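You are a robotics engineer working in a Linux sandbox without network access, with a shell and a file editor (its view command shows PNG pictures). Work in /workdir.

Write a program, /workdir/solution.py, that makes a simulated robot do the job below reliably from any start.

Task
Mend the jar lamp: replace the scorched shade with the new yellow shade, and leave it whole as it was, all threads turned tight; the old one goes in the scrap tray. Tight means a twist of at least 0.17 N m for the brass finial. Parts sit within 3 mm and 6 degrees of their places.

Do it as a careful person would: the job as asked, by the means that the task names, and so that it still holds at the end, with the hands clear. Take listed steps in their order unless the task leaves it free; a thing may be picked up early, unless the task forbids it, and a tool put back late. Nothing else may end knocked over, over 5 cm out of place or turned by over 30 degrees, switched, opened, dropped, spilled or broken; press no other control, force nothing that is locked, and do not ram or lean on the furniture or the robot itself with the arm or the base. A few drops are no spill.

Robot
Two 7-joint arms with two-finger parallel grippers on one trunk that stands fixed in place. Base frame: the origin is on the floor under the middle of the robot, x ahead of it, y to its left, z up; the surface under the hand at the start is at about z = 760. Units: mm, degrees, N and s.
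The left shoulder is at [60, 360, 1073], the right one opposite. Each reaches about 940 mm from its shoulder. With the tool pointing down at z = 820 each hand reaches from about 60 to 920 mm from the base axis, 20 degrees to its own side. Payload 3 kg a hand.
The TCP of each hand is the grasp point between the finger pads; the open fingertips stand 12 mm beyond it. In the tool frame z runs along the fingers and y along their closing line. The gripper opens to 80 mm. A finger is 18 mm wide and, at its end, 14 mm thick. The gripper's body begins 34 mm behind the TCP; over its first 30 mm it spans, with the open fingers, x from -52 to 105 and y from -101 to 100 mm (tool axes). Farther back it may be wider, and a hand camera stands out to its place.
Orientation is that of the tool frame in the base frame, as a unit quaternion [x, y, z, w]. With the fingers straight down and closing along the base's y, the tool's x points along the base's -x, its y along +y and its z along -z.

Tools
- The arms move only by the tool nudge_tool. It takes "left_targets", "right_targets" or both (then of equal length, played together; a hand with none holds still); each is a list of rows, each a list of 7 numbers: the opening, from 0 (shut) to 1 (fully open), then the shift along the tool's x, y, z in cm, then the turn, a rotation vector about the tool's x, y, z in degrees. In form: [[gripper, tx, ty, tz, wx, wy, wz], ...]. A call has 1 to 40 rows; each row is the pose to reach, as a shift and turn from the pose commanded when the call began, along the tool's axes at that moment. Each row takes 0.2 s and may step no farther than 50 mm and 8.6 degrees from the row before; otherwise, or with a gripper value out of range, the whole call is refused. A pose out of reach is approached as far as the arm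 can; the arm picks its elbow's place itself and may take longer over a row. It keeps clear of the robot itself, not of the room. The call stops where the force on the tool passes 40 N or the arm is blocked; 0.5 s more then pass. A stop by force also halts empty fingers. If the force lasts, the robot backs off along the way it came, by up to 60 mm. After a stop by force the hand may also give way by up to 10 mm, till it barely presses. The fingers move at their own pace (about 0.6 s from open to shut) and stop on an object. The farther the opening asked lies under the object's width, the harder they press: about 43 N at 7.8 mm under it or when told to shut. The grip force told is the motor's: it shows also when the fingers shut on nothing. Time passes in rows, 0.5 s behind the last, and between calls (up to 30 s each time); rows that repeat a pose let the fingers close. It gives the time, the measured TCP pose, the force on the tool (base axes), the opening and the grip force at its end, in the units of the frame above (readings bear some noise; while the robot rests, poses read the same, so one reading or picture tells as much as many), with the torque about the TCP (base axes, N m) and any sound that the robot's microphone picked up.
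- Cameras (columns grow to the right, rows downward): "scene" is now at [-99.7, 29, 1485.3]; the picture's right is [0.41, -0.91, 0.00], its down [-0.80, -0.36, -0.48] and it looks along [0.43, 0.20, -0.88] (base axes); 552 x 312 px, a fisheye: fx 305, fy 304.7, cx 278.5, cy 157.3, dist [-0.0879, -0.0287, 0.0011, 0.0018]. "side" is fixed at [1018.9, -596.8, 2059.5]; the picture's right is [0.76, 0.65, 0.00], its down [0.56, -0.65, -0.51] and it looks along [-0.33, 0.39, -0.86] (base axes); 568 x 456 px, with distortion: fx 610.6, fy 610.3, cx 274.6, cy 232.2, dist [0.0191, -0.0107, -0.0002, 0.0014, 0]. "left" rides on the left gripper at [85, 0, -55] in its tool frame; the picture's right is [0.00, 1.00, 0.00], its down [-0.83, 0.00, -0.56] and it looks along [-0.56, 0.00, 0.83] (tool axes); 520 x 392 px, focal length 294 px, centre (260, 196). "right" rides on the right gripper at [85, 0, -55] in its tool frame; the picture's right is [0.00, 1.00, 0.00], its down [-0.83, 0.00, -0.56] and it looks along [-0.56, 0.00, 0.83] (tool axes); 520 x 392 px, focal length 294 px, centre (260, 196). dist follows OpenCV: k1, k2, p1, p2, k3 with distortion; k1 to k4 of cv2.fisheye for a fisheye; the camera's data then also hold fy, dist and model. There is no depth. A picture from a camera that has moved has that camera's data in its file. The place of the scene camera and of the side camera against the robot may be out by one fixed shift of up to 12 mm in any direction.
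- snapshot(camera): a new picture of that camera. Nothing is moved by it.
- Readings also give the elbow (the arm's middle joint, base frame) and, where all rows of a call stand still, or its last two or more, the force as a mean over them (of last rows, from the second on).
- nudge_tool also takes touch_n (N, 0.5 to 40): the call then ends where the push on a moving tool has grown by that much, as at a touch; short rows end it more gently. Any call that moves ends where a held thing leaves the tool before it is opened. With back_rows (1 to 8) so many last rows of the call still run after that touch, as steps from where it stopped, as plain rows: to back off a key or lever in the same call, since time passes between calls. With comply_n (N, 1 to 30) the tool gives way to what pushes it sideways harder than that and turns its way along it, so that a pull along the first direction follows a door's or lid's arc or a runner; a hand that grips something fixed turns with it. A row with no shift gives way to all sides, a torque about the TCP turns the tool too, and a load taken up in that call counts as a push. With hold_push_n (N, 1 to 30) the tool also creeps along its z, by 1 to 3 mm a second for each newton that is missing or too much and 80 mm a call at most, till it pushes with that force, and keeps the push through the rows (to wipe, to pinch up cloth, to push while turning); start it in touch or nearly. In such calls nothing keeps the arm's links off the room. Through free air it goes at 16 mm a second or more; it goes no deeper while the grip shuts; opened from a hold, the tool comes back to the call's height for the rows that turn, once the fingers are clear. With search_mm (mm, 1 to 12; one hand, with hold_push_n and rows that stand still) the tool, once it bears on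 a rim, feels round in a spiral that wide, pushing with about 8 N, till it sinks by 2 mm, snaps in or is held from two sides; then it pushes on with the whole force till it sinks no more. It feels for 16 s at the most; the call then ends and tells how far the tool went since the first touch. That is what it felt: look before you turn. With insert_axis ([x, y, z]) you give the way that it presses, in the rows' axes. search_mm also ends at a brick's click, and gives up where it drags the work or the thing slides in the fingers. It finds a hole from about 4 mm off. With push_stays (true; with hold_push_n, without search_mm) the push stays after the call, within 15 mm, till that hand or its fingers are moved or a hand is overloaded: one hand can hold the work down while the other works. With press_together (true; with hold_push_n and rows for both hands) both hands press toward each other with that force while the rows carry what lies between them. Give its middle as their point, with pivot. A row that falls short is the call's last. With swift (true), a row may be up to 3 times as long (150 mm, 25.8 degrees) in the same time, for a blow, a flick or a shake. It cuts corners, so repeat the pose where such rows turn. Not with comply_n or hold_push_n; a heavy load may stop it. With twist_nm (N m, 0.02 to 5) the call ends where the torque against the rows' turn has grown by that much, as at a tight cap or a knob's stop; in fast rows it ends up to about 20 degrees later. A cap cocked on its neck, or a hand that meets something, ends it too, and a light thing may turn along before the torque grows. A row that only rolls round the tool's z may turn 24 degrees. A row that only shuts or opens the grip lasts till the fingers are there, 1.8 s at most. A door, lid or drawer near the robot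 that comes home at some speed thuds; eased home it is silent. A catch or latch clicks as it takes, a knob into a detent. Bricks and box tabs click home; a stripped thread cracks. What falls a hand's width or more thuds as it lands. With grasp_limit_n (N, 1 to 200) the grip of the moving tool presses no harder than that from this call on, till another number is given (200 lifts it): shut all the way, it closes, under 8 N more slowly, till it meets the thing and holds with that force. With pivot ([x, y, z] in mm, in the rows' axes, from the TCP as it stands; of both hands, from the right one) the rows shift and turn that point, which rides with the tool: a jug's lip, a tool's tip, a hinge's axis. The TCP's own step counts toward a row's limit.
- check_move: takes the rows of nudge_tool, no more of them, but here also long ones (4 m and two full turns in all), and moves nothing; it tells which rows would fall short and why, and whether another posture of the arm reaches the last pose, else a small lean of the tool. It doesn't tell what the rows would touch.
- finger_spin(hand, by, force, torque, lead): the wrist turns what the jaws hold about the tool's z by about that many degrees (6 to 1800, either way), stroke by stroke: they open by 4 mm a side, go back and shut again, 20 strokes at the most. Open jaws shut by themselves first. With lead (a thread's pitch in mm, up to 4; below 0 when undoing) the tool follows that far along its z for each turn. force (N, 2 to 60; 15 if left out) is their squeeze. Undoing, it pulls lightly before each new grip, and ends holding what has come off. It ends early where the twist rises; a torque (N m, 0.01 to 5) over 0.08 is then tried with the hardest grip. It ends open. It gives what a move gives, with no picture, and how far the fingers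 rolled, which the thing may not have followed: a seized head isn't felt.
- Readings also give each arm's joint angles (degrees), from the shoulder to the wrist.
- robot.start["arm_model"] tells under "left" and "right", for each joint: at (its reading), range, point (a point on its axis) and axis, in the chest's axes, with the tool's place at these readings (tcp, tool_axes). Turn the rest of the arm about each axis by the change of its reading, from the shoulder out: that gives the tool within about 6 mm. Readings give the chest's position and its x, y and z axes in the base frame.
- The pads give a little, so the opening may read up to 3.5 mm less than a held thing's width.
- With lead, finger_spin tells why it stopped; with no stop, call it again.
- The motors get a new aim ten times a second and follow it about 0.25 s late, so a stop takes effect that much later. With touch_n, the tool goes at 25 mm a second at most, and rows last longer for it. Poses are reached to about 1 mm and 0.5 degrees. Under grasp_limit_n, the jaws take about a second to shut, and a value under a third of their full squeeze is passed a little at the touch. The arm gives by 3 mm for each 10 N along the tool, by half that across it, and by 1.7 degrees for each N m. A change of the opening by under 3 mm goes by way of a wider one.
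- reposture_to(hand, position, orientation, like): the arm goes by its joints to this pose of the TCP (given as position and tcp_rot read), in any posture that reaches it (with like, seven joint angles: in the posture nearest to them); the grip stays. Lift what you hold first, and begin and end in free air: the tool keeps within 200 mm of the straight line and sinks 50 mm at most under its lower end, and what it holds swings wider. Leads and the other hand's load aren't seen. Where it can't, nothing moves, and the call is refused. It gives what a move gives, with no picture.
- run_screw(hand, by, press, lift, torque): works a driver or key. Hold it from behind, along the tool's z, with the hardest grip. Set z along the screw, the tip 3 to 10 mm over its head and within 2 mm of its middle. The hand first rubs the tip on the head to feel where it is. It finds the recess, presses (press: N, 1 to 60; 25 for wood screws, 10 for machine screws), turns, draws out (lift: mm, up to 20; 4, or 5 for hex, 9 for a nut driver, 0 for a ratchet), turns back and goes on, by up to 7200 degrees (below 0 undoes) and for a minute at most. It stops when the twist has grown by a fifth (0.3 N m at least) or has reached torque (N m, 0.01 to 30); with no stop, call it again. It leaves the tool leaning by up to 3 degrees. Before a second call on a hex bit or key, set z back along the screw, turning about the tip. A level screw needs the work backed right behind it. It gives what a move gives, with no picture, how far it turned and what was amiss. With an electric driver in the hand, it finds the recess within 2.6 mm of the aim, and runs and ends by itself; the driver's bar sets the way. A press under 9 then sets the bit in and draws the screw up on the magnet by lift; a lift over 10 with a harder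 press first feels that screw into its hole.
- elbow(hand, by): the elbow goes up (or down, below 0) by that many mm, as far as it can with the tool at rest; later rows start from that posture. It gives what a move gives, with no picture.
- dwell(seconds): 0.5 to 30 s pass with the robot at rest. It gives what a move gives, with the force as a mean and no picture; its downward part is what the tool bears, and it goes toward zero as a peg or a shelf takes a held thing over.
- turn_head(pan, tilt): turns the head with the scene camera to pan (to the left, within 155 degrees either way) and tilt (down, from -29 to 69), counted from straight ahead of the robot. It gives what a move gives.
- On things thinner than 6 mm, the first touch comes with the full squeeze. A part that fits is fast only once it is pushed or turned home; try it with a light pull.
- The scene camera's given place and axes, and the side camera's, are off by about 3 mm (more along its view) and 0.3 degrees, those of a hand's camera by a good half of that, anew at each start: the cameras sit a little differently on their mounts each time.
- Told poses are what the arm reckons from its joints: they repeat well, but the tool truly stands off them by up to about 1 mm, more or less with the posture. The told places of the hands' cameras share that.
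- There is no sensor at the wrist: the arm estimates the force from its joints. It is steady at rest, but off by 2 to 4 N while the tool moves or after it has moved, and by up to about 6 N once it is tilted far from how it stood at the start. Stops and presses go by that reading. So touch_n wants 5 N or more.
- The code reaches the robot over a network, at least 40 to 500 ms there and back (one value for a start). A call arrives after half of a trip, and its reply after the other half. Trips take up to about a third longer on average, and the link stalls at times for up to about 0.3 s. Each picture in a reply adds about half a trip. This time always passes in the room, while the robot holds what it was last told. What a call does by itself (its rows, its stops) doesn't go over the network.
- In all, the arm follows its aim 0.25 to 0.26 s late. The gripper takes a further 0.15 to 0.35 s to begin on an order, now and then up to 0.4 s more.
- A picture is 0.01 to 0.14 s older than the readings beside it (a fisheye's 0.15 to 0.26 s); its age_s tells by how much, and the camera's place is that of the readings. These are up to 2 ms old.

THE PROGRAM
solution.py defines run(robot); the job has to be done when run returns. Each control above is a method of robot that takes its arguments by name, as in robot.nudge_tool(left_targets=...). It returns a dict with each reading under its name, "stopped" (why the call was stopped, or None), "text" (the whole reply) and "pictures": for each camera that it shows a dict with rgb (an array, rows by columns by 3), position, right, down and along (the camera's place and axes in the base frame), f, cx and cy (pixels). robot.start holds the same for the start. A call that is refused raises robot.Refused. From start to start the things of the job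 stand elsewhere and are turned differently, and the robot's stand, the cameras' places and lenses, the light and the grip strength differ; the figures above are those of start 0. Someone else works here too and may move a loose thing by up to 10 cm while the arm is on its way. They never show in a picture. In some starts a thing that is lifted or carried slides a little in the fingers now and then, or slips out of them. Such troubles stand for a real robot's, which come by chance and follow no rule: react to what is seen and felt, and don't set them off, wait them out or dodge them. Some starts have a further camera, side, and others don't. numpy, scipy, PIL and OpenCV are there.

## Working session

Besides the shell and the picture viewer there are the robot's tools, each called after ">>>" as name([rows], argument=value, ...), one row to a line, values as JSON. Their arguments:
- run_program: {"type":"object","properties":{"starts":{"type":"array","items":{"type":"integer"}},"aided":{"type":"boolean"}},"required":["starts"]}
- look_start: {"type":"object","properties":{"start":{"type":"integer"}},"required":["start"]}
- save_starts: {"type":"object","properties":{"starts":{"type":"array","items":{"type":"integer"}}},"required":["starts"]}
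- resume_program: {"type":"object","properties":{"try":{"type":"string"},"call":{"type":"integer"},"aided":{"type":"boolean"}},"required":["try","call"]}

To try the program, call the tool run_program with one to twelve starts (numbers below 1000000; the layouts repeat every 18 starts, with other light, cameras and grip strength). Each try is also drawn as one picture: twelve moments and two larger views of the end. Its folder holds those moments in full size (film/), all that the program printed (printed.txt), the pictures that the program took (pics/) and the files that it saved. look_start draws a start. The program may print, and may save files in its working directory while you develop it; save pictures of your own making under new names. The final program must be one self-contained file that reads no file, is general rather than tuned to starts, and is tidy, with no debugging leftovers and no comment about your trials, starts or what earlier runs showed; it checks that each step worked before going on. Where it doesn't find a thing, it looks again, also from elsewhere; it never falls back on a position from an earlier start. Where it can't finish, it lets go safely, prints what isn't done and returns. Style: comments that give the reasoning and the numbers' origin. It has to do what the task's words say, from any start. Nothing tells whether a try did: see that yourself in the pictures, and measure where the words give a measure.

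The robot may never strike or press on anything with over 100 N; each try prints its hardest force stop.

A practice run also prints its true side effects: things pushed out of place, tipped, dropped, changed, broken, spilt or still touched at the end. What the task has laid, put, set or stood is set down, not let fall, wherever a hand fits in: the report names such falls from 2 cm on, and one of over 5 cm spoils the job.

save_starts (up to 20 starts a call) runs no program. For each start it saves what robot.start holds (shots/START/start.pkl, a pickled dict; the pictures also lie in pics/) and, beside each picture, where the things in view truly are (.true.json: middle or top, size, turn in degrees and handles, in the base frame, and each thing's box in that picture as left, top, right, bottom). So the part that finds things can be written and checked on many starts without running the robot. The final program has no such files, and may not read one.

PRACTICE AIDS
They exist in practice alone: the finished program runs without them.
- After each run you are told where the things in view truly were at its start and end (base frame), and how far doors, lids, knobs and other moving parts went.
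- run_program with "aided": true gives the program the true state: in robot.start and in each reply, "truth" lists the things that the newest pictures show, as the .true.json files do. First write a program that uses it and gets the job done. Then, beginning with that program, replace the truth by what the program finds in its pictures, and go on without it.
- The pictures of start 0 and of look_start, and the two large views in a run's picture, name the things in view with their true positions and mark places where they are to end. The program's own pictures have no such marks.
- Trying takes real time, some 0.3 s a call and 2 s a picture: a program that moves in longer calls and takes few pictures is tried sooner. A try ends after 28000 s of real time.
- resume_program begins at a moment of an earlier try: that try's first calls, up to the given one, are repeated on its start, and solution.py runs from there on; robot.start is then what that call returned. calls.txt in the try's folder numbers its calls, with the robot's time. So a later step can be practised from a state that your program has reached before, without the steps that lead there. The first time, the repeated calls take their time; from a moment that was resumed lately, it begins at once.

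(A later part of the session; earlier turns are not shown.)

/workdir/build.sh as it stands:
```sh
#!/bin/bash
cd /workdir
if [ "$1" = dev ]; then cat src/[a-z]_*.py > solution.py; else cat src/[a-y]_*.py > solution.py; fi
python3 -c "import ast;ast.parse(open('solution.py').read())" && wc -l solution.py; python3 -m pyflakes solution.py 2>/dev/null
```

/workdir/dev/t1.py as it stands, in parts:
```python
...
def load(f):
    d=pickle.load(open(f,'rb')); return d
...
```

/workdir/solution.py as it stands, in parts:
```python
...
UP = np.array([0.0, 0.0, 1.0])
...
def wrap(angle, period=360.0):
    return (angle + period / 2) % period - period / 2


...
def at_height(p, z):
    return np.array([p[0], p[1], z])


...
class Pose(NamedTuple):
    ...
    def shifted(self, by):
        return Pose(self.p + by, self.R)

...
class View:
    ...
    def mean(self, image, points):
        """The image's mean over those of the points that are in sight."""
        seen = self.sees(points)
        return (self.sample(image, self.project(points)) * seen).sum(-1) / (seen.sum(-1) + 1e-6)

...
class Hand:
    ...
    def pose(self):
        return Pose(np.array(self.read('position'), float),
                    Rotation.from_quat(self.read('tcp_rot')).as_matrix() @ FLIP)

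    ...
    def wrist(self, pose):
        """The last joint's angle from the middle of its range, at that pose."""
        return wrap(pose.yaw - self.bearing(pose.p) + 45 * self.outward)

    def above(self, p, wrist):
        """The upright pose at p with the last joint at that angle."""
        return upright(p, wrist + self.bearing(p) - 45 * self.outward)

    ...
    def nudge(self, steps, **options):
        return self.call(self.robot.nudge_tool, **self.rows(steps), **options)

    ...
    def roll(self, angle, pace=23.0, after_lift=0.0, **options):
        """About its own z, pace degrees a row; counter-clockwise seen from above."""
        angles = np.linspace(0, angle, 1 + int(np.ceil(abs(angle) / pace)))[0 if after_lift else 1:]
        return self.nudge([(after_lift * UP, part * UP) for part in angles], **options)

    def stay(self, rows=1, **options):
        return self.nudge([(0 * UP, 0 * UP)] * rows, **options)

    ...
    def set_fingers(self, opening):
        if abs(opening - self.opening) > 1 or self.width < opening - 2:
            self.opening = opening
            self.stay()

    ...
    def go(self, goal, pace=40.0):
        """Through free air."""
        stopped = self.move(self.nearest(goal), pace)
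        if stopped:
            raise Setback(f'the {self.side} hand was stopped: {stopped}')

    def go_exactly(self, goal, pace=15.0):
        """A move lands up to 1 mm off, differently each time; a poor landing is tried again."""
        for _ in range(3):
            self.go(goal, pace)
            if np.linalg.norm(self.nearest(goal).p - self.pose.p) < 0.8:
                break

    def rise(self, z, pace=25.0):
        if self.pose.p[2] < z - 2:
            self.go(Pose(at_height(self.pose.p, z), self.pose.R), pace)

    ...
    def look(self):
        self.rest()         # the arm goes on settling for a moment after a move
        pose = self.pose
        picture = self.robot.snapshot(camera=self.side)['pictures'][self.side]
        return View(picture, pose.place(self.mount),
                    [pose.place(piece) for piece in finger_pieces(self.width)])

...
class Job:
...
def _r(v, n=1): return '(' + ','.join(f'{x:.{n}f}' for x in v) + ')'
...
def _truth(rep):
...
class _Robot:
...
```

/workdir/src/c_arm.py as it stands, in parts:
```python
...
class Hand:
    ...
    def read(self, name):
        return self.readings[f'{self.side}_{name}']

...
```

```bash
cd /workdir && cat > dev/lg.py <<'E'
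"""compact log: lg.py run from_regex [n] [skip_regex]"""
import sys,re
L=open(f'/workdir/runs/{sys.argv[1]}/log.txt').read().split('\n')
a=sys.argv[2]; n=int(sys.argv[3]) if len(sys.argv)>3 else 40
skip=sys.argv[4] if len(sys.argv)>4 else 'NOPE'
i=next(k for k,l in enumerate(L) if (float(l[1:7])>=float(a) if a.replace('.','').isdigit() and l else re.search(a,l)))
for l in [l for l in L[i:] if not re.search(skip,l)][:n]:
    l=re.sub(r' +',' ',l); l=re.sub(r"\[.stopped in row \d+ \(\w+ hand\): (.{25}).*",r'STOP \1',l); l=re.sub(r' j7 \S+','',l); l=re.sub(r' \(\d+\.\ds\)','',l)
    l=re.sub(r' rows \(.*?\)','',l).replace("'hold_push_n'",'P').replace("'push_stays': True",'').replace('.0,',',').replace('.0]',']')
    print(l[:200])
E
python3 dev/lg.py 020_start3 '>> fetch_finial' 24 '#.* rows'; grep "TRUTH brass" runs/020_start3/log.txt | tail -3; echo; python3 dev/lg.py 020_start11 '>> fetch_finial' 30 '#.* rows'; grep "TRUTH brass" runs/020_start11/log.txt | tail -3
```

```text
[ 275.4] >> fetch_finial left
[ 275.4] >> inspect_finial left
[ 278.4] TRUTH kit box lid ([1072, 261, 914], None, None)
[ 278.4] TRUTH lampshade kit box ([1087, 280, 914], -52, 0)
[ 278.4] TRUTH floral lampshade ([1015, -47, 861], -70, 90)
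[ 280.4] #205 snapshot left view 37
[ 280.4] >> spot_finial 
[ 280.4] find_finial 0.55 (734.8,150.3,760.0) yaw -0.1 tilt 0.0 | 0.52 (734.2,165.8,772.0) yaw 78.0 tilt 90.0 | 0.51 (729.9,120.4,772.0) yaw -48.9 tilt 90.0
[ 280.4] >> pick_finial left
[ 287.6] #211 snapshot left view 38
[ 287.6] settle_finial 0.52 (735.1,150.3,760.0) yaw 0.9 tilt 0.0
[ 287.6] !! pick_finial Setback the finial has been moved
[ 287.6] !! fetch_finial Setback the finial has been moved
[ 287.6] !! fasten_finial Setback the finial has been moved
[ 287.6] >> put_down
[ 291] >> fasten_finial
[ 291] >> inspect left yellow shade
[ 294.7] #216 snapshot left view 39
[ 294.7] >> spot_shade yellow shade
[ 294.7] settle_shade 0.84 (504.1,131.7,935.1) yaw -127.0 tilt 0.1
[ 294.7] finial_gap None
[ 294.7] >> fetch_finial left
[ 294.7] >> inspect_finial left
[ 299.8] #221 snapshot left view 40
[ 150.9]       TRUTH brass finial ([735.0, 150.0, 794.0], -171.0, 0)
[ 153.2]       TRUTH brass finial ([735.0, 150.0, 778.0], -171.0, 0)
[ 155.5]       TRUTH brass finial ([735.0, 150.0, 777.0], -171.0, 0)

[ 295.5] >> fetch_finial left
[ 295.5] >> inspect_finial left
[ 300.8] #203 snapshot left view 37
[ 300.8] >> spot_finial 
[ 300.8] find_finial 0.58 (515.5,-155.4,760.0) yaw -1.9 tilt 0.0 | 0.52 (523.5,-142.8,772.0) yaw 54.3 tilt 90.0 | 0.49 (507.8,-139.4,772.0) yaw 99.2 tilt 90.0
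[ 300.8] >> pick_finial left
[ 308] TRUTH brass finial ([581, -132, 773], 109, 90)
[ 309.2] TRUTH brass finial ([604, -124, 773], 108, 91)
[ 309.2] #209 snapshot left view 38
[ 309.2] settle_finial -0.27 (514.6,-147.9,760.0) yaw -0.8 tilt 0.0
[ 309.2] !! pick_finial Setback the finial has been moved
[ 309.2] !! fetch_finial Setback the finial has been moved
[ 309.2] !! fasten_finial Setback the finial has been moved
[ 309.2] >> put_down
[ 312.8] >> fasten_finial
[ 312.8] >> inspect left yellow shade
[ 316.8] #214 snapshot left view 39
[ 316.8] >> spot_shade yellow shade
[ 316.8] settle_shade 0.86 (616.5,48.6,934.7) yaw -127.2 tilt 0.2
[ 316.8] finial_gap None
[ 316.8] >> fetch_finial left
[ 316.8] >> inspect_finial left
[ 322.2] #219 snapshot left view 40
[ 322.2] >> spot_finial 
[ 322.2] find_finial 0.82 (588.1,-128.8,772.0) yaw 15.5 tilt 90.0 | 0.58 (609.1,-119.8,760.0) yaw 1.8 tilt 0.0 | 0.57 (618.2,-122.8,772.0) yaw -149.2 tilt 90.0
[ 328.5] #224 snapshot left view 41
[ 328.5] >> spot_finial 
[ 328.5] find_finial 0.83 (588.5,-129.5,772.0) yaw 25.6 tilt 90.0 | 0.56 (587.3,-123.9,772.0) yaw -157.8 tilt 90.0 | 0.48 (611.1,-120.3,760.0) yaw 3.9 tilt 0.0
[ 328.5] >> pick_finial left
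[ 328.5] !! pick_finial Setback the finial lies where the fingers cannot get at it
[ 168.3]       TRUTH brass finial ([515.0, -155.0, 777.0], 157.0, 0)
[ 308.0]       TRUTH brass finial ([581.0, -132.0, 773.0], 109.0, 90)
[ 309.2]       TRUTH brass finial ([604.0, -124.0, 773.0], 108.0, 91)
```

```bash
cd /workdir && cat dev/ld.py | head -60; cat dev/mont.py | head -30; python3 - <<'E'
import pickle,cv2,numpy as np
ims=[]
for f in ['020_start3/view_037','020_start3/view_038','020_start11/view_037','020_start11/view_041']:
    d=pickle.load(open(f'runs/{f}.pkl','rb')); ims.append(np.asarray(d['pic']['rgb'])[...,::-1])
cv2.imwrite('v/a.png',np.vstack([np.hstack(ims[:2]),np.hstack(ims[2:])]))
E
```

```text
import sys,glob,pickle,importlib,time
sys.path.insert(0,'/workdir/dev')
_ns={}
import os
for f in sorted(glob.glob('/workdir/src/[a-y]_*.py')): exec(compile(open(f).read(),f,'exec'),globals())
CAMT=np.array([[0,1,0],[-0.8274,0,-0.5615],[-0.5615,0,0.8274]])
def fingers_(w):
    out=[]
    for s in (1,-1):
        for secs in ((((-10,10),(0,15),9),((-10,10),(0,15),-10)),(((-10,10),(4,15),-8),((-12,12),(14,30),-36))):
            out.append(np.array([[x,s*(w/2+y),z] for xs,ys,z in secs for x in xs for y in ys],float))
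    return out
def old_view(f,off=(0,0,0)):
    d=pickle.load(open(f,'rb')); pic=d['pic']; h='left' if '_left_' in f else 'right'; rep=d['rep']
    tool=Pose(np.array(rep[h+'_position'],float),Rotation.from_quat(rep[h+'_tcp_rot']).as_matrix())
    v=View(pic,tool.place(np.array([85,0,-55.])+off),[tool.place(p) for p in fingers_(rep[h+'_gripper_width'])])
    v.rgb=pic['rgb']; v.tool=tool
    return v,d['truth']
def draw(view,items,sc=2,box=None):
    im=view.rgb[:,:,::-1].astype(np.float32)*(0.6+0.4*view.clear[...,None])
    im=cv2.resize(im.astype(np.uint8),None,fx=sc,fy=sc,interpolation=cv2.INTER_CUBIC)
    for shape,pose in items:
        for u in view.project(view.outline(shape,pose)[0]): cv2.circle(im,tuple(int(v) for v in np.round((u+0.5)*sc-0.5)),1,(255,0,255),-1)
    if box: im=im[box[1]*sc:box[3]*sc,box[0]*sc:box[2]*sc]
    return im
import sys, glob, pickle, cv2, numpy as np
def mont(files, out, cols=3, scale=1.0, crop=None):
    ims=[]
    for f in files:
        im = pickle.load(open(f,'rb'))['pic']['rgb'][:,:,::-1].copy() if f.endswith('pkl') else cv2.imread(f)
        if crop: im=im[crop[1]:crop[3],crop[0]:crop[2]]
        im=cv2.resize(im,None,fx=scale,fy=scale,interpolation=cv2.INTER_CUBIC)
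        cv2.putText(im,f.split('/')[1][:14]+' '+f.split('/')[-1][:22],(3,14),0,0.45,(0,255,0),1)
        ims.append(im)
    h=max(i.shape[0] for i in ims); w=max(i.shape[1] for i in ims)
    ims=[np.pad(i,((0,h-i.shape[0]),(0,w-i.shape[1]),(0,0))) for i in ims]
    while len(ims)%cols: ims.append(np.zeros_like(ims[0]))
    cv2.imwrite(out,np.vstack([np.hstack(ims[r:r+cols]) for r in range(0,len(ims),cols)]))
if __name__=='__main__':
    out,cols,scale=sys.argv[1],int(sys.argv[2]),float(sys.argv[3])
    fs=sys.argv[4:]; crop=None
    if fs[0].startswith('crop='): crop=[int(v) for v in fs[0][5:].split(',')]; fs=fs[1:]
    mont(fs,out,cols,scale,crop)
```

View /workdir/v/a.png

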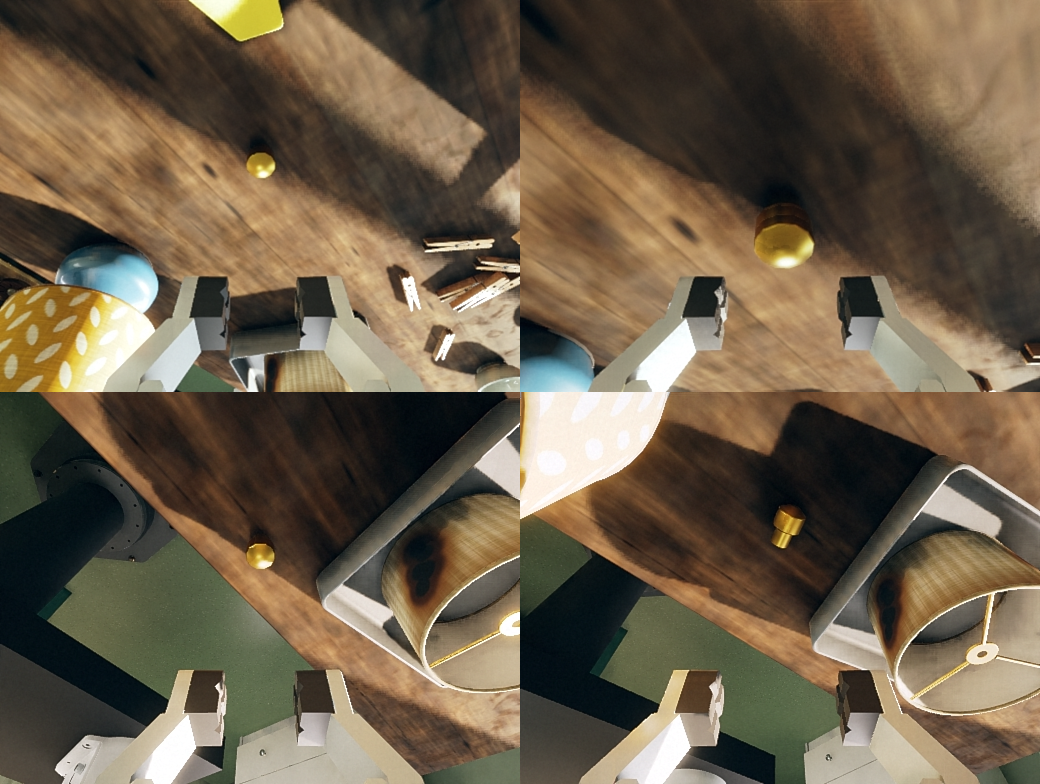

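```bash
cd /workdir && python3 dev/lg.py 020_start6 '>> comes_off' 60 'snapshot|TRUTH (scor|blue|yell|scrap|clothes|kit|floral|lampsh|tuck|doub|nozz|glue|front)' | tail -48; echo; grep -n "left the" runs/01[79]_start*/log.txt | grep '#' | cut -c1-170
```

```text
[ 161.7] #102 l 1 -> (586.2,36.2,958.0) yaw 148.5 tilt 0.2 F (-1.7,-0.8,0.0) Tz 0.08 w 24.0 41.0 
[ 164.8] #103 l 12 -> (586,36.4,958.6) yaw 58.4 tilt 0.2 F (-2.9,-1.4,1.6) Tz 0.04 w 24.0 41.6 
[ 164.8] TRUTH brass finial ([586, 37, 951], 105, 1)
[ 164.8] >> comes_off left
[ 168.3] #105 l 8 {'touch_n': 6.0} -> (586.5,37,971.8) yaw 58.3 tilt 0.3 F (0.6,-0.6,-0.6) Tz -0.03 w 24.0 41.1 
[ 168.3] TRUTH brass finial ([587, 38, 964], 105, 1)
[ 169.6] >> put_finial_down left
[ 169.6] >> free_spot finial 
[ 169.6] spot (470,-155,760.0)
[ 170.8] #107 l 2 -> (586.1,37.1,1015.4) yaw 58.3 tilt 0.3 F (-0.1,0.4,-0.1) Tz 0.13 w 0.0 31.7 ['heard: thud']
[ 170.8] TRUTH brass finial ([677, 65, 783], 126, 96)
[ 170.8] !! put_finial_down Setback the finial has left the fingers
[ 170.8] !! take_finial_off Setback the finial has left the fingers
[ 170.8] >> put_down
[ 170.8] >> take_finial_off
[ 170.8] >> inspect left scorched shade
[ 171.8] #108 l 1 -> (586.5,37,1015.6) yaw 58.3 tilt 0.3 F (0.7,-0.7,0.8) Tz -0.02 w 0.0 31.9 STOP the held thing left the t
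[ 171.8] TRUTH brass finial ([783, 61, 773], 94, 91)
[ 171.8] !! inspect Setback the left hand was stopped: stopped in row 1 (left hand): the held thing left the tool; the commanded pose is now the measured one
[ 171.8] !! take_finial_off Setback the left hand was stopped: stopped in row 1 (left hand): the held thing left the tool; the commanded pose is now the measured one
[ 171.8] >> put_down
[ 171.8] >> take_finial_off
[ 171.8] >> inspect left scorched shade
[ 172.7] #109 l 1 -> (586.2,36.7,995.5) yaw 58.3 tilt 0.3 F (0.3,-0.5,0.0) Tz 0.05 w 0.0 32.1 
[ 172.7] TRUTH brass finial ([784, 59, 773], 94, 91)
[ 173.9] >> spot_shade scorched shade
[ 173.9] settle_shade 0.78 (586,36.2,935.1) yaw 50.2 tilt 0.2
[ 173.9] finial_gap None
[ 173.9] >> scrap_old_shade
[ 173.9] >> inspect_tray
[ 175.3] #112 l 1 -> (586.2,37,1014.4) yaw 58.3 tilt 0.1 F (0.6,-0.1,-0.7) Tz 0.06 w 0.0 31.8 
[ 178.4] #113 l 12 -> (419.3,400,1199.0) yaw -0.1 tilt 0.4 F (-0.3,-0.7,0.1) Tz 0.04 w 0.0 31.9 
[ 180.9] #114 r 5 -> (518.2,-288.5,1080.3) yaw -0.1 tilt 0.0 F (0.2,-0.2,0.5) Tz -0.23 w 80.0 0.1 
[ 181.9] #115 r 1 -> (518.3,-289.5,1080.4) yaw -0.1 tilt 0.0 F (0.3,-0.1,0.7) Tz -0.31 w 80.0 0.1 
[ 183.1] find_tray 0.71 (586.8,-289.3,805.0) yaw 20.6 tilt 0.0 | 0.70 (590.7,-288.8,801.4) yaw 19.0 tilt 0.0 | 0.70 (590.6,-288.8,801.4) yaw 19.1 tilt 0.0
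[ 183.1] >> fetch_shade scorched shade 
[ 183.1] >> inspect right scorched shade
[ 186.6] #118 r 9 -> (585.4,37,1015.7) yaw -0.1 tilt 0.1 F (-0.2,0.8,1.0) Tz -0.2 w 80.0 0.1 
[ 187.7] #119 r 1 -> (586.2,35.7,993.8) yaw -0.1 tilt 0.0 F (1.2,-1.1,-0.7) Tz -0.2 w 80.0 0.0 
[ 188.9] >> spot_shade scorched shade
[ 188.9] settle_shade 0.85 (585.6,36.5,934.3) yaw 50.2 tilt 0.0
[ 188.9] >> calibrate right scorched shade
[ 191.4] #122 r 6 -> (585.9,36.5,994.1) yaw -38.0 tilt 0.1 F (0.7,-0.2,0.0) Tz -0.05 w 80.0 0.0 
[ 192.7] settle_shade 0.84 (586.1,36.9,934.1) yaw 50.3 tilt 0.0
[ 197.1] #125 r 16 -> (585.6,35.9,994.3) yaw 82.3 tilt 0.3 F (0.3,0,1.3) Tz -0.13 w 80.0 0.0 
[ 198.3] settle_shade 0.81 (585.7,35.1,934.0) yaw 50.0 tilt 0.0
[ 202.9] #128 r 17 -> (586.6,35.3,994.1) yaw -157.9 tilt 0.3 F (0.8,0.2,-0.3) Tz -0.2 w 80.0 0.0 
[ 204.2] settle_shade 0.84 (587.3,35.9,934.2) yaw 50.5 tilt 0.0

runs/019_start0/log.txt:417:[ 314.4] #220 r 9 rows (0.0,-0.0,0.1,-20.1,0.0,0.0,0.0)  -> (525.6,179.8,962.0) yaw 4.5 tilt 0.5 F (0.9,-0.2,2.1) Tz -0.06 w 0.0 33.2 j7 27.1 
```

```bash
cd /workdir && cat > dev/tt.py <<'E'
"""tightening summary"""
import sys,re
for run in sys.argv[1:]:
    print('==',run); lamp=fin=None; last=None; on=False; out=[]; eng=None; y0=None
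    for l in open(f'/workdir/runs/{run}/log.txt'):
        m=re.search(r'TRUTH (blue jar lamp|brass finial) \(\[(.*?)\], (\S+),',l)
        if m:
            if m[1][1]=='l': lamp=(eval(m[2]),float(m[3])); y0=y0 or lamp
            else: fin=(eval(m[2]),float(m[3]))
            continue
        if '>> set_finial_on_stud' in l: on=True; eng=None
        if on and eng is None and '>> grip_head' in l: eng=fin[1]-lamp[1]; out.append(f'engaged: lamp {lamp[1]-y0[1]:.0f}')
        if on and '>> tighten' in l: out.append('\n T:'); n=0
        if on and '#' in l:
            if last and eng is not None and 'push_stays' in last:
                mm=re.search(r'-> \((.*?)\) yaw (\S+).*F (\S+) Tz (\S+) w \S+ (\S+)',last)
                past=-((fin[1]-lamp[1]-eng+180)%360-180)
                if -15<past<60 and fin[0][2]<944.6: out.append(f'{past:.0f}/{lamp[1]-y0[1]:.0f}/{float(mm[1].split(",")[2])%10:.1f}/{mm[4]}')
                g=mm[5]
            last=l
    print(' '.join(out),'grip',g if on and eng is not None else '', 'drift',lamp[0][0]-y0[0][0],lamp[0][1]-y0[0][1])
E
echo "past-seat/lamp turn/z/Tz"; python3 dev/tt.py 020_start{17,16,13,1,5,6,7,8,9,15}
```

```text
past-seat/lamp turn/z/Tz
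== 020_start17
engaged: lamp 1 
 T: 
 T: 
 T: 17/-19/2.2/0.19 
 T: 19/-26/2.7/0.11 22/-26/2.6/0.19 24/-26/2.3/0.23 24/-26/2.1/0.25 24/-26/1.6/0.23 25/-26/1.2/0.2 25/-26/0.9/0.34 grip 35.9 drift 14.0 0.0
== 020_start16
engaged: lamp 2 
 T: 
 T: 
 T: -11/-2/0.9/0.04 
 T: 12/-10/1.7/0.14 14/-10/1.4/0.16 15/-12/1.2/0.35 16/-13/1.0/0.4 grip 39.9 drift 14.0 -1.0
== 020_start13
engaged: lamp 1 
 T: 
 T: 
 T: 
 T: 9/-5/2.3/0.03 11/-8/1.8/0.11 13/-9/1.6/0.11 15/-9/1.4/0.17 18/-9/1.3/0.18 20/-10/1.6/0.28 23/-10/1.6/0.35 25/-11/1.5/0.33 25/-11/1.1/0.27 25/-11/0.4/0.13 26/-11/9.9/-0.01 grip 37.5 drift 10.0 1.0
== 020_start1
engaged: lamp 10 
 T: 
 T: 
 T: -0/8/1.9/-0.13 9/8/1.9/-0.07 16/7/1.8/0.13 19/6/1.7/0.13 21/5/1.7/0.04 28/5/1.5/0.16 28/5/1.0/0.12 29/5/0.5/0.07 29/4/9.4/0.03 
 T: 29/4/2.3/-0.13 28/0/1.6/0.16 29/0/1.2/0.1 30/0/0.4/0.27 29/-1/0.0/0.18 grip 40.1 drift 0.0 2.0
== 020_start5
engaged: lamp 1 
 T: 
 T: -7/-1/2.4/0.23 -3/-1/2.4/0.21 1/-1/2.4/0.26 5/-1/2.4/0.2 9/-1/2.3/0.24 13/-1/2.3/0.19 17/-1/2.3/0.33 21/-1/2.3/0.45 24/-1/2.2/0.38 28/-1/2.2/0.36 31/-1/2.1/0.47 34/-1/1.7/0.51 37/-1/1.7/0.55 41/-1/1.6/0.62 43/-1/1.5/0.63 43/-1/0.9/0.62 
 T: 43/-1/2.1/0.17 43/-5/1.6/0.38 44/-5/1.3/0.5 44/-5/1.0/0.57 43/-7/0.7/0.57 44/-7/0.3/0.59 44/-7/9.9/0.41 45/-8/9.5/0.45 grip 38.1 drift 8.0 -1.0
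== 020_start6
engaged: lamp 5 
 T: 
 T: 
 T: -11/1/0.8/0.06 -2/1/0.7/0.08 7/1/0.3/-0.04 
 T: 7/1/1.9/0.11 14/0/1.9/0.19 18/0/1.9/0.17 20/-2/2.1/0.23 21/-2/1.9/0.14 22/-2/1.5/0.08 23/-4/0.7/0.2 26/-4/0.5/0.3 26/-4/0.0/0.31 27/-4/9.4/0.35 grip 41.2 drift 9.0 -4.0
== 020_start7
engaged: lamp 0 
 T: 
 T: -12/-2/1.5/0.13 -8/-2/1.4/0.15 -4/-2/1.4/0.02 5/-2/1.4/0.17 
 T: 5/-2/2.2/0.1 11/-2/1.9/0.14 14/-3/1.7/0.25 17/-3/1.7/0.32 18/-4/1.5/0.4 20/-4/1.0/0.52 23/-4/0.8/0.57 25/-4/0.6/0.5 25/-4/0.3/0.35 26/-4/9.8/0.29 grip 43.0 drift 6.0 -1.0
== 020_start8
engaged: lamp 4 
 T: 
 T: 
 T: -8/-2/1.6/-0.29 1/-2/1.5/-0.19 10/-2/1.5/-0.04 18/-2/1.5/-0.04 21/-2/0.7/0.23 24/-2/0.5/0.26 24/-3/0.2/0.29 28/-3/0.4/0.26 30/-3/0.2/0.37 31/-3/9.9/0.29 32/-3/9.4/0.36 32/-3/9.1/0.27 grip 44.1 drift 4.0 1.0
== 020_start9
engaged: lamp 0 
 T: 
 T: 
 T: -9/0/1.4/0.02 -0/0/1.4/0.07 
 T: -0/0/1.7/0.0 8/0/1.6/0.15 12/0/1.4/0.15 15/0/1.3/0.2 18/0/1.2/0.25 21/0/1.1/0.32 23/-1/1.1/0.41 25/-1/0.8/0.33 25/-1/0.6/0.25 26/-1/0.1/0.26 26/-1/9.5/0.21 26/-1/9.0/0.31 grip 44.2 drift 0.0 0.0
== 020_start15
engaged: lamp 3 
 T: -7/0/2.3/0.05 2/0/2.2/0.11 
 T: 2/0/2.4/0.02 15/-2/2.0/0.27 17/-2/1.8/0.19 19/-2/1.7/0.25 22/-2/1.4/0.31 25/-2/1.3/0.52 25/-2/1.0/0.41 25/-2/0.8/0.29 26/-2/0.4/0.27 26/-2/0.0/0.27 grip 35.4 drift 2.0 2.0
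```

```bash
cd /workdir && for s in 17 16; do t=$(grep ">> tighten" runs/020_start$s/log.txt | sed -n 3p | cut -c2-7 | tr -d ' '); python3 dev/lg.py 020_start$s $t 400 'snapshot|>> watch|TRUTH (yell)' > /tmp/x$s.txt; done; grep -n "TRUTH blue" /tmp/x17.txt | head -20 | cut -c1-80; echo; grep -n "TRUTH blue" /tmp/x16.txt | head -20 | cut -c1-80
```

```text
2:[ 540.4] TRUTH blue jar lamp ([756, 2, 850], -131, 0)
9:[ 544.3] TRUTH blue jar lamp ([758, 4, 850], -136, 0)
12:[ 545.5] TRUTH blue jar lamp ([760, 1, 850], -143, 0)
15:[ 546.6] TRUTH blue jar lamp ([759, 0, 849], -146, 0)
20:[ 549.2] TRUTH blue jar lamp ([759, 0, 850], -146, 0)
22:[ 550.6] TRUTH blue jar lamp ([759, 0, 849], -146, 0)
38:[ 563.7] TRUTH blue jar lamp ([760, 0, 850], -146, 0)
42:[ 565.1] TRUTH blue jar lamp ([759, 0, 850], -146, 0)
44:[ 566.3] TRUTH blue jar lamp ([763, 1, 849], -153, 0)
73:[ 583] TRUTH blue jar lamp ([763, 0, 850], -153, 0)
76:[ 584.2] TRUTH blue jar lamp ([763, 0, 849], -154, 0)

2:[ 626.9] TRUTH blue jar lamp ([618, 44, 850], -30, 0)
6:[ 628.6] TRUTH blue jar lamp ([618, 43, 850], -30, 0)
24:[ 642.5] TRUTH blue jar lamp ([619, 43, 850], -30, 0)
29:[ 645.8] TRUTH blue jar lamp ([619, 44, 850], -31, 0)
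36:[ 650.6] TRUTH blue jar lamp ([619, 43, 850], -31, 0)
41:[ 654] TRUTH blue jar lamp ([619, 44, 850], -31, 0)
44:[ 655.5] TRUTH blue jar lamp ([619, 43, 850], -31, 0)
49:[ 658.5] TRUTH blue jar lamp ([619, 44, 850], -31, 0)
62:[ 667.8] TRUTH blue jar lamp ([619, 43, 850], -31, 0)
65:[ 669.3] TRUTH blue jar lamp ([619, 44, 850], -31, 0)
70:[ 672.6] TRUTH blue jar lamp ([619, 44, 849], -31, 0)
72:[ 674] TRUTH blue jar lamp ([619, 44, 850], -31, 0)
81:[ 680.7] TRUTH blue jar lamp ([619, 44, 849], -31, 0)
85:[ 682.7] TRUTH blue jar lamp ([619, 44, 850], -31, 0)
92:[ 687.5] TRUTH blue jar lamp ([619, 44, 849], -31, 0)
95:[ 689] TRUTH blue jar lamp ([620, 43, 850], -31, 0)
114:[ 702.3] TRUTH blue jar lamp ([620, 43, 849], -31, 0)
118:[ 703.7] TRUTH blue jar lamp ([620, 43, 849], -32, 0)
126:[ 712.9] TRUTH blue jar lamp ([620, 43, 850], -31, 0)
130:[ 714.6] TRUTH blue jar lamp ([621, 43, 850], -31, 0)
```

```bash
cd /workdir && sed -n 1,22p /tmp/x17.txt | cut -c1-150; echo ...; sed -n 36,48p /tmp/x17.txt | cut -c1-150; echo; sed -n '108,150p' /tmp/x16.txt | cut -c1-150
```

```text
[ 540.4] #387 l 1 -> (756.4,1.6,952.8) yaw 62.7 tilt 0.3 F (-2.9,3.6,0.9) Tz -0.03 w 24.0 36.2 
[ 540.4] TRUTH blue jar lamp ([756, 2, 850], -131, 0)
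[ 540.4] TRUTH brass finial ([756, 1, 945], 145, 0)
[ 540.4] >> tighten left
[ 541.8] #388 l 4 {P: 17.38, } -> (756.5,1.6,952.8) yaw 62.7 tilt 0.3 F (-6.8,5.4,17.4) Tz -0.05 w 24.0 36.1 
[ 543.1] #389 l 3 {P: 17.38, } -> (756.7,2,952.8) yaw 54.0 tilt 0.4 F (-5.6,4.4,16.6) Tz -0.07 w 24.0 35.9 
[ 543.1] TRUTH brass finial ([757, 2, 945], 136, 0)
[ 544.3] #390 l 3 {P: 17.38, } -> (758.5,3.9,952.6) yaw 45.2 tilt 0.6 F (-4.1,7.6,17.6) Tz 0.05 w 24.0 36.1 
[ 544.3] TRUTH blue jar lamp ([758, 4, 850], -136, 0)
[ 544.3] TRUTH brass finial ([758, 4, 945], 127, 0)
[ 545.5] #391 l 3 {P: 17.38, } -> (759.3,1.6,952.4) yaw 36.1 tilt 1.0 F (4.6,0.9,15.6) Tz -0.05 w 24.0 36.1 
[ 545.5] TRUTH blue jar lamp ([760, 1, 850], -143, 0)
[ 545.5] TRUTH brass finial ([759, 1, 945], 118, 0)
[ 546.6] #392 l 3 {P: 17.38, } -> (759,0.4,952.2) yaw 27.4 tilt 0.8 F (2.2,1.4,17.8) Tz 0.19 w 24.0 36.2 
[ 546.6] TRUTH blue jar lamp ([759, 0, 849], -146, 0)
[ 546.6] TRUTH brass finial ([759, 0, 944], 110, 0)
[ 547.7] settle_shade 0.68 (760.2,-0.3,935.6) yaw -173.8 tilt 0.0
[ 547.7] finial_gap -0.03
[ 549.2] #395 l 3 {P: 2} -> (758.8,0.5,952.3) yaw 27.0 tilt 0.6 F (4,0.1,3.6) Tz 0.02 w 24.0 36.5 
[ 549.2] TRUTH blue jar lamp ([759, 0, 850], -146, 0)
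[ 550.6] #396 l 1 -> (759,0.4,952.2) yaw 26.9 tilt 0.6 F (0.3,3.4,1.0) Tz -0.03 w 40.0 0.0 
[ 550.6] TRUTH blue jar lamp ([759, 0, 849], -146, 0)
...
[ 562.5] #409 l 1 -> (760.4,0.3,953.2) yaw 62.8 tilt 0.1 F (0.2,1,0.8) Tz 0.04 w 40.0 0.0 
[ 563.7] #410 l 1 -> (759.9,0.1,953.3) yaw 62.8 tilt 0.1 F (-2.5,2.3,0.3) Tz 0.08 w 23.8 36.2 
[ 563.7] TRUTH blue jar lamp ([760, 0, 850], -146, 0)
[ 563.7] TRUTH brass finial ([760, 0, 945], 110, 0)
[ 563.7] >> tighten left
[ 565.1] #411 l 4 {P: 17.38, } -> (759.9,0.2,953.2) yaw 62.8 tilt 0.1 F (-7.8,4.7,18.0) Tz 0.07 w 23.8 36.1 
[ 565.1] TRUTH blue jar lamp ([759, 0, 850], -146, 0)
[ 566.3] #412 l 3 {P: 17.38, } -> (762.6,1,952.7) yaw 54.3 tilt 0.3 F (2.7,4.1,15.6) Tz 0.11 w 23.8 36.6 
[ 566.3] TRUTH blue jar lamp ([763, 1, 849], -153, 0)
[ 566.3] TRUTH brass finial ([763, 1, 944], 102, 0)
[ 567.4] TRUTH brass finial ([763, 1, 944], 101, 0)
[ 567.4] settle_shade 0.63 (763.9,0.1,935.4) yaw 178.9 tilt 0.0
[ 567.4] finial_gap 1.47

[ 697.9] TRUTH brass finial ([620, 43, 945], 64, 0)
[ 699.3] #444 l 3 {P: 19, } -> (619.3,43.6,950.9) yaw 155.9 tilt 0.5 F (-3.3,4.1,19.2) Tz 0.04 w 23.8 40.2 
[ 699.3] TRUTH brass finial ([620, 43, 944], 56, 0)
[ 700.8] #445 l 3 {P: 19, } -> (619.7,43.5,950.9) yaw 147.0 tilt 0.4 F (-4.5,3.9,19.4) Tz 0.07 w 23.8 40.1 
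[ 700.8] TRUTH brass finial ([620, 43, 945], 47, 0)
[ 702.3] #446 l 3 {P: 2} -> (619.4,43.8,950.8) yaw 146.9 tilt 0.4 F (0.4,0.2,2.0) Tz 0.0 w 23.8 39.6 
[ 702.3] TRUTH blue jar lamp ([620, 43, 849], -31, 0)
[ 702.3] TRUTH brass finial ([620, 43, 944], 47, 0)
[ 702.3] >> grip_head left yellow shade 
[ 703.7] #447 l 1 -> (619.1,43.6,950.6) yaw 146.4 tilt 0.3 F (0.2,-0.7,1.7) Tz 0.07 w 40.0 0.0 
[ 703.7] TRUTH blue jar lamp ([620, 43, 849], -32, 0)
[ 703.7] TRUTH brass finial ([620, 43, 944], 46, 0)
[ 707.2] #448 l 13 -> (619.1,43.3,961.0) yaw 61.4 tilt 0.4 F (-0.2,0,0.6) Tz -0.05 w 40.0 0.1 
[ 708.6] settle_shade 0.74 (621.3,43,935.1) yaw -63.7 tilt 0.0
[ 708.6] finial_gap 0.24
[ 710.4] #451 l 1 -> (620.4,43,952.3) yaw 60.3 tilt 0.3 F (0,0,2.4) Tz 0.05 w 40.0 0.0 
[ 711.4] #452 l 1 -> (621.7,42.9,952.1) yaw 60.8 tilt 0.3 F (0.4,0,2.1) Tz 0.11 w 40.0 0.1 
[ 712.9] #453 l 1 -> (621.3,43.3,951.9) yaw 60.8 tilt 0.3 F (-2.1,0.9,1.7) Tz 0.13 w 23.8 39.7 
[ 712.9] TRUTH blue jar lamp ([620, 43, 850], -31, 0)
[ 712.9] TRUTH brass finial ([621, 43, 945], 46, 0)
[ 712.9] >> tighten left
[ 714.6] #454 l 4 {P: 19, } -> (621.6,43.1,951.9) yaw 60.8 tilt 0.2 F (-6.6,3.1,19.3) Tz 0.13 w 23.8 39.7 
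[ 714.6] TRUTH blue jar lamp ([621, 43, 850], -31, 0)
[ 714.6] TRUTH brass finial ([621, 42, 945], 46, 0)
[ 716.1] #455 l 3 {P: 19, } -> (621.9,43.2,951.8) yaw 52.1 tilt 0.3 F (-6.6,4.3,18.6) Tz -0.06 w 23.8 39.8 
[ 716.1] TRUTH blue jar lamp ([621, 43, 850], -32, 0)
[ 716.1] TRUTH brass finial ([621, 43, 945], 38, 0)
[ 717.5] #456 l 3 {P: 19, } -> (624,45,951.7) yaw 43.3 tilt 0.5 F (-2.4,5.7,16.6) Tz 0.11 w 23.8 40.0 
[ 717.5] TRUTH blue jar lamp ([623, 45, 850], -37, 0)
[ 717.5] TRUTH brass finial ([623, 44, 945], 29, 0)
[ 718.9] settle_shade 0.65 (624.8,44,935.2) yaw -66.6 tilt 0.0
[ 718.9] finial_gap 0.05
[ 720.9] #459 l 2 {P: 19, } -> (625.5,44.8,951.7) yaw 39.3 tilt 0.3 F (-0.1,5.9,18.2) Tz 0.14 w 23.8 40.3 
[ 720.9] TRUTH blue jar lamp ([625, 44, 850], -39, 0)
[ 720.9] TRUTH brass finial ([625, 44, 944], 25, 0)
[ 722.3] settle_shade 0.66 (626.3,43.7,935.2) yaw -69.4 tilt 0.0
[ 722.3] finial_gap -0.04
[ 724.3] #462 l 2 {P: 19, } -> (625.4,44.5,951.4) yaw 35.3 tilt 0.6 F (0.4,6,18.5) Tz 0.16 w 23.8 39.9 
[ 724.3] TRUTH brass finial ([625, 44, 944], 23, 0)
[ 725.6] TRUTH blue jar lamp ([625, 44, 849], -39, 0)
[ 725.6] settle_shade 0.76 (626.2,43.7,935.1) yaw -71.6 tilt 0.0
[ 725.6] finial_gap 0.13
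[ 727.6] #465 l 2 {P: 19, } -> (626,43.3,951.2) yaw 31.6 tilt 0.6 F (3.7,3.2,18.0) Tz 0.35 w 23.8 40.3 
```

```bash
cd /workdir && for s in 5 8 1; do echo "== $s"; awk '/>> tighten/{f=1; printf "\nT: "} f' runs/020_start$s/log.txt | python3 -c "
import sys,re
for l in sys.stdin:
    if l.startswith('T:') : print()
    m=re.search(r'#\d+ . .*Tz (\S+) w (\S+)',l)
    if m: print(('' if 'push_stays' in l else '*')+str(round(100*float(m[1]))),end=' ')
print()
"; done; grep -c . runs/020_start17/calls.txt; grep ">> tighten" -B3 runs/020_start17/log.txt | grep "#" | cut -c1-60
```

```text
== 5

23 22 21 24 26 37 24 13 21 15 22 12 28 38 38 29 10 22 19 34 30 19 21 36 29 16 17 23 13 19 30 28 34 34 14 22 4 11 19 11 15 16 21 20 20 23 17 25 20 0 14 14 26 15 7 17 11 4 29 25 16 *15 *21 *31 *30 *34 *20 *18 
15 20 16 36 18 24 11 14 20 24 30 13 30 15 7 25 2 20 17 23 16 20 20 13 31 32 20 23 21 28 33 23 26 6 20 25 24 21 19 31 34 34 22 25 16 8 18 23 21 26 20 24 19 33 45 38 36 47 51 55 62 63 62 *47 *30 *20 *22 *17 *20 
17 38 50 57 57 59 41 45 *35 *17 *17 *14 *5 *14 *14 *12 *15 *7 *21 *5 *17 
== 8

-28 -16 -14 -21 -19 -25 -22 -14 -5 -31 -33 -22 -21 -10 -13 -19 -10 -2 -4 -14 -21 -18 -23 -16 -12 -18 -22 -25 1 -9 -11 *-14 *-24 *-13 *-25 *-23 
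-23 -22 -22 -29 -24 -20 -23 -28 -31 -14 2 -11 -3 -27 -26 -18 -20 -16 -34 -37 -16 -13 -22 -14 -20 -8 -22 -26 -29 -7 3 *-1 *-10 *-16 *-28 *-21 
-29 -19 -4 -4 23 26 29 26 37 29 36 27 *0 *-14 *-10 *-10 *-18 *-11 *0 *-1 *4 *-12 *-13 *-12 *-23 
== 1

-23 -19 -23 -16 -17 -21 -20 -20 -25 -17 -15 -17 -30 -18 -13 -14 -3 -8 -20 -18 -14 -31 -10 -10 -20 -20 -16 -17 -16 -18 -17 *-17 *-17 *-27 *-21 *-11 *-4 
-13 -16 -12 -14 -16 -27 -16 -4 -27 -13 -17 -12 -9 -7 -9 -5 -24 -14 -30 -26 -24 -12 -10 -17 -20 -3 -23 -21 -9 -13 -22 *-21 *-29 *-19 *-12 *-6 
-13 -7 13 13 4 16 12 7 3 *-8 *-12 *-10 *-19 *-15 *-9 *-4 *-7 *-12 *-13 *-8 *-9 *-10 *-16 
-13 16 10 27 18 *-10 *-13 *-19 *-14 *-16 *-23 *-21 *-26 *-21 *-13 *-2 *-15 *-19 *-16 
449
[ 446.6] #311 l 1 rows (0.0,0.0,0.0,0.0,0.0,0.0,0.0)  -> (75
```

```bash
cd /workdir && cat > dev/t9.py <<'E'

def tr(n): t=_T[n]; return np.array(t['centre'],float), t['yaw']
def exp(robot):
    job=Job(robot); hand=job.hands[0]; hand.opening=0
    hand.set_fingers(40); hand.rise(hand.pose.p[2]+15)
    idle=np.mean([hand.roll(-1) or hand.read('torque')[2] for _ in range(8)])
    def grip(off,wrist):
        hand.look(); p,_=tr('blue jar lamp')
        g=hand.above(at_height(p,951.5)+off,wrist)
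        hand.roll(wrist-hand.wrist(hand.pose))
        hand.go(g.shifted(8*UP)); f=np.array(hand.read('force')); hand.go_exactly(g); f=(f+np.array(hand.read('force')))/2
        hand.set_fingers(0); return f
    def letgo():
        hand.stay(3,hold_push_n=2); hand.set_fingers(40); hand.rise(hand.pose.p[2]+12)
    def give(f,gain):
        d=(np.array(hand.read('force'))-f)*[1,1,0]
        return hand.pose.R.T@(gain*d)
    def turn_(f,step,n,mode):
        push=dict(hold_push_n=17.5,push_stays=True)
        if mode=='comply': hand.stay(6,comply_n=1,**push)
        else: hand.stay(4,**push)
        out=[]
        if mode=='adm':
            for _ in range(3):
                hand.nudge([(give(f,0.12),0*UP)]*2,**push)
        out.append(_r(np.array(hand.read('force'))[:2]-f[:2],0))
        p0,y0=tr('blue jar lamp'); r0=tr('brass finial')[1]-y0; z0=hand.pose.p[2]
        for i in range(n):
            s=give(f,0.1) if mode=='adm' else 0*UP
            hand.nudge([(s,step*k/3*UP) for k in (1,2,3)],**push)
            out.append(_r(np.array(hand.read('force'))[:2]-f[:2],0)+f"{hand.read('torque')[2]-idle:.2f}")
            if z0-hand.pose.p[2]>2.3: break
        hand.look()
        p,y=tr('blue jar lamp')
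        print(mode,step,'lamp',wrap(y-y0),_r(p-p0,0),'rel',r0%360,(tr('brass finial')[1]-y)%360,'sunk %.1f'%(z0-hand.pose.p[2]),' '.join(out) if step<0 else '')
    for mode,off in (('adm',(1.2,0,0)),('none',(1.2,0,0)),('comply',(1.2,0,0)),('adm',(0,1.2,0)),('none',(-0.8,0.3,0)),('adm',(-1.2,-1,0)),('comply',(0,1.2,0))):
        try:
            f=grip(np.array(off),100); print(off,end=' '); turn_(f,-9,9,mode); letgo()
            f=grip(0*UP,0); turn_(f,9,5,'adm'); letgo()
        except Setback as e: print(e); letgo()
def run(robot):
    r=_Robot(robot); _truth(robot.start); exp(r)
E
./build.sh dev && cat dev/t9.py >> solution.py
```

```text
1540 solution.py
```

>>> resume_program(try="020_start17", call=387, aided=true)

```text
start 17: the program ran to its end; ended at 798 s after 181 calls; force stops 0; side effects: rp shade is still touched; picture: runs/021_start17/film.png
truly, at the start (base frame, mm): blue jar lamp middle [749.0, 0.0, 849.0], turned -127.0 degrees; yellow shade middle [650.0, 354.0, 805.0], turned 141.0 degrees; brass finial middle [749.0, 0.0, 944.0], turned -127.0 degrees; scorched shade middle [749.0, 0.0, 890.0], turned -127.0 degrees; scrap tray top [748.0, -321.0, 764.0], turned -84.0 degrees
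truly, at the end (base frame, mm): blue jar lamp middle [756.0, 7.0, 849.0], turned -121.0 degrees; yellow shade middle [647.0, -129.0, 883.0], turned -138.0 degrees; brass finial middle [635.0, 205.0, 777.0], turned 38.0 degrees; scorched shade middle [718.0, -332.0, 809.0], turned 74.0 degrees; scrap tray top [743.0, -322.0, 764.0], turned -84.0 degrees; scrap tray middle [743.0, -322.0, 780.0], turned -84.0 degrees; clothes peg middle [919.0, -125.0, 765.0], turned 78.0 degrees; peg lever middle [926.0, -123.0, 765.0], turned to -0.0 degrees (shut 0.0, open 15.0); clothes peg middle [914.0, -280.0, 765.0], turned 60.0 degrees; peg lever middle [921.0, -280.0, 765.0], turned to -0.0 degrees (shut 0.0, open 15.0); clothes peg middle [984.0, -155.0, 765.0], turned 0.0 degrees; peg lever middle [998.0, -79.0, 765.0], turned to -0.0 degrees (shut 0.0, open 15.0); peg lever middle [988.0, -161.0, 765.0], turned to -0.0 degrees (shut 0.0, open 15.0); clothes peg middle [990.0, -162.0, 774.0], turned 22.0 degrees; clothes peg middle [998.0, -71.0, 765.0], turned -31.0 degrees; peg lever middle [996.0, -166.0, 774.0], turned to -0.0 degrees (shut 0.0, open 15.0)
truly, parts that move: peg lever turns from 0 (shut) to 15 (open) degrees: -0 at the start, -0 to -0 on the way, -0 at the end; peg lever turns from 0 (shut) to 15 (open) degrees: 7.3 at the start, 7.3 to 7.3 on the way, 7.3 at the end; peg lever turns from 0 (shut) to 15 (open) degrees: 7.3 at the start, 7.3 to 7.3 on the way, 7.3 at the end; peg lever turns from 0 (shut) to 15 (open) degrees: -0 at the start, -0 to -0 on the way, -0 at the end; peg lever turns from 0 (shut) to 15 (open) degrees: -0 at the start, -0 to -0 on the way, -0 at the end; peg lever turns from 0 (shut) to 15 (open) degrees: -0 at the start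, -0 to -0 on the way, -0 at the end; peg lever turns from 0 (shut) to 15 (open) degrees: -0 at the start, -0 to -0 on the way, -0 at the end; peg lever turns from 0 (shut) to 15 (open) degrees: -0 at the start, -0 to -0 on the way, -0 at the end
Done: find the lamp, the yellow shade and the tray.
Done: take the finial off.
Setback: the scorched shade is not in the hand as it should be.
Setback: the scorched shade is not in the hand as it should be.
Setback: the scorched shade is not in the hand as it should be.
Setback: the scorched shade is not in the hand as it should be.
Setback: the scorched shade is not in the hand as it should be.
Setback: the scorched shade is not in the hand as it should be.
Stopped, as the scorched shade is not in the hand as it should be. Not done: put the scorched shade in the tray; seat the yellow shade on the lamp; screw the finial on tight; check the lamp.
Setback: the scorched shade is not in the hand as it should be.
Setback: the scorched shade is not in the hand as it should be.
Setback: the scorched shade is not in the hand as it should be.
The hands could not be cleared, as the scorched shade is not in the hand as it should be.
calls 181 views 34 t 797.7
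```

```bash
cd /workdir && echo "exit 0" >> build.sh; ./build.sh dev; cat dev/t9.py >> solution.py; tail -3 solution.py; python3 dev/lg.py 021_start17 '>> pick_shade' 40 'snapshot|TRUTH (blue|brass|scrap|clothes|kit|floral|lampsh|tuck|doub|nozz|glue|front)' | cut -c1-140 | tail -28
```

```text
1540 solution.py
        except Setback as e: print(e); letgo()
def run(robot):
    r=_Robot(robot); _truth(robot.start); exp(r)
[ 743.8] TRUTH yellow shade ([757, 7, 910], -2, 0)
[ 745.1] #141 r 4 -> (717.3,-14.4,1039.9) yaw -151.5 tilt 0.2 F (0.3,-0.3,-0.4) Tz -0.16 w 2.7 35.9 
[ 745.1] TRUTH yellow shade ([757, 7, 1000], -2, 0)
[ 745.1] >> see_held_shade right
[ 746.2] settle_shade 0.66 (757,7.6,1045.9) yaw -31.4 tilt 0.6
[ 746.2] held (-45.3,-0.3,6.1) yaw 120.1 tilt 0.6
[ 746.2] >> stand_shade right 
[ 751.5] #144 r 22 -> (791.9,-284.2,1040.7) yaw 45.2 tilt 0.5 F (0.6,-0.7,0.6) Tz -0.13 w 2.7 36.0 
[ 751.5] TRUTH yellow shade ([759, -317, 1001], -165, 0)
[ 753.2] #145 r 6 -> (793.2,-284.1,912.5) yaw 45.0 tilt 0.6 F (5.2,-0.4,14.9) Tz 0.15 w 3.2 36.0 
[ 753.2] TRUTH yellow shade ([748, -320, 898], -167, 26)
[ 753.2] TRUTH scorched shade ([719, -332, 809], 74, 0)
[ 753.2] >> see_held_shade right
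[ 754.3] settle_shade 0.19 (765.5,-313,918.4) yaw 165.6 tilt 0.8
[ 754.3] !! see_held_shade Setback the scorched shade is not in the hand as it should be
[ 754.3] !! stand_shade Setback the scorched shade is not in the hand as it should be
[ 754.3] !! scrap_old_shade Setback the scorched shade is not in the hand as it should be
[ 754.3] >> put_down
[ 756.4] #148 r 6 -> (790.3,-286.5,1029.9) yaw 44.7 tilt 0.5 F (0.9,-0.8,-1.2) Tz -0.09 w 3.2 35.8 
[ 756.4] TRUTH yellow shade ([746, -322, 1014], -167, 24)
[ 756.4] TRUTH scorched shade ([718, -332, 809], 74, 0)
[ 756.4] >> free_spot scorched shade 
[ 756.4] spot (655,-120,760.0)
[ 756.4] >> stand_shade right 
[ 757.2] #149 r 1 -> (790.1,-286.5,1040.3) yaw 44.8 tilt 0.5 F (0.3,-0.1,-0.7) Tz -0.11 w 3.2 35.7 
[ 757.2] TRUTH yellow shade ([746, -322, 1024], -167, 24)
[ 759.8] #150 r 10 -> (666.5,-76,1040.6) yaw 74.7 tilt 0.7 F (0.4,-0.5,-0.4) Tz -0.03 w 3.2 36.6 
[ 759.8] TRUTH yellow shade ([646, -129, 1024], -137, 24)
```

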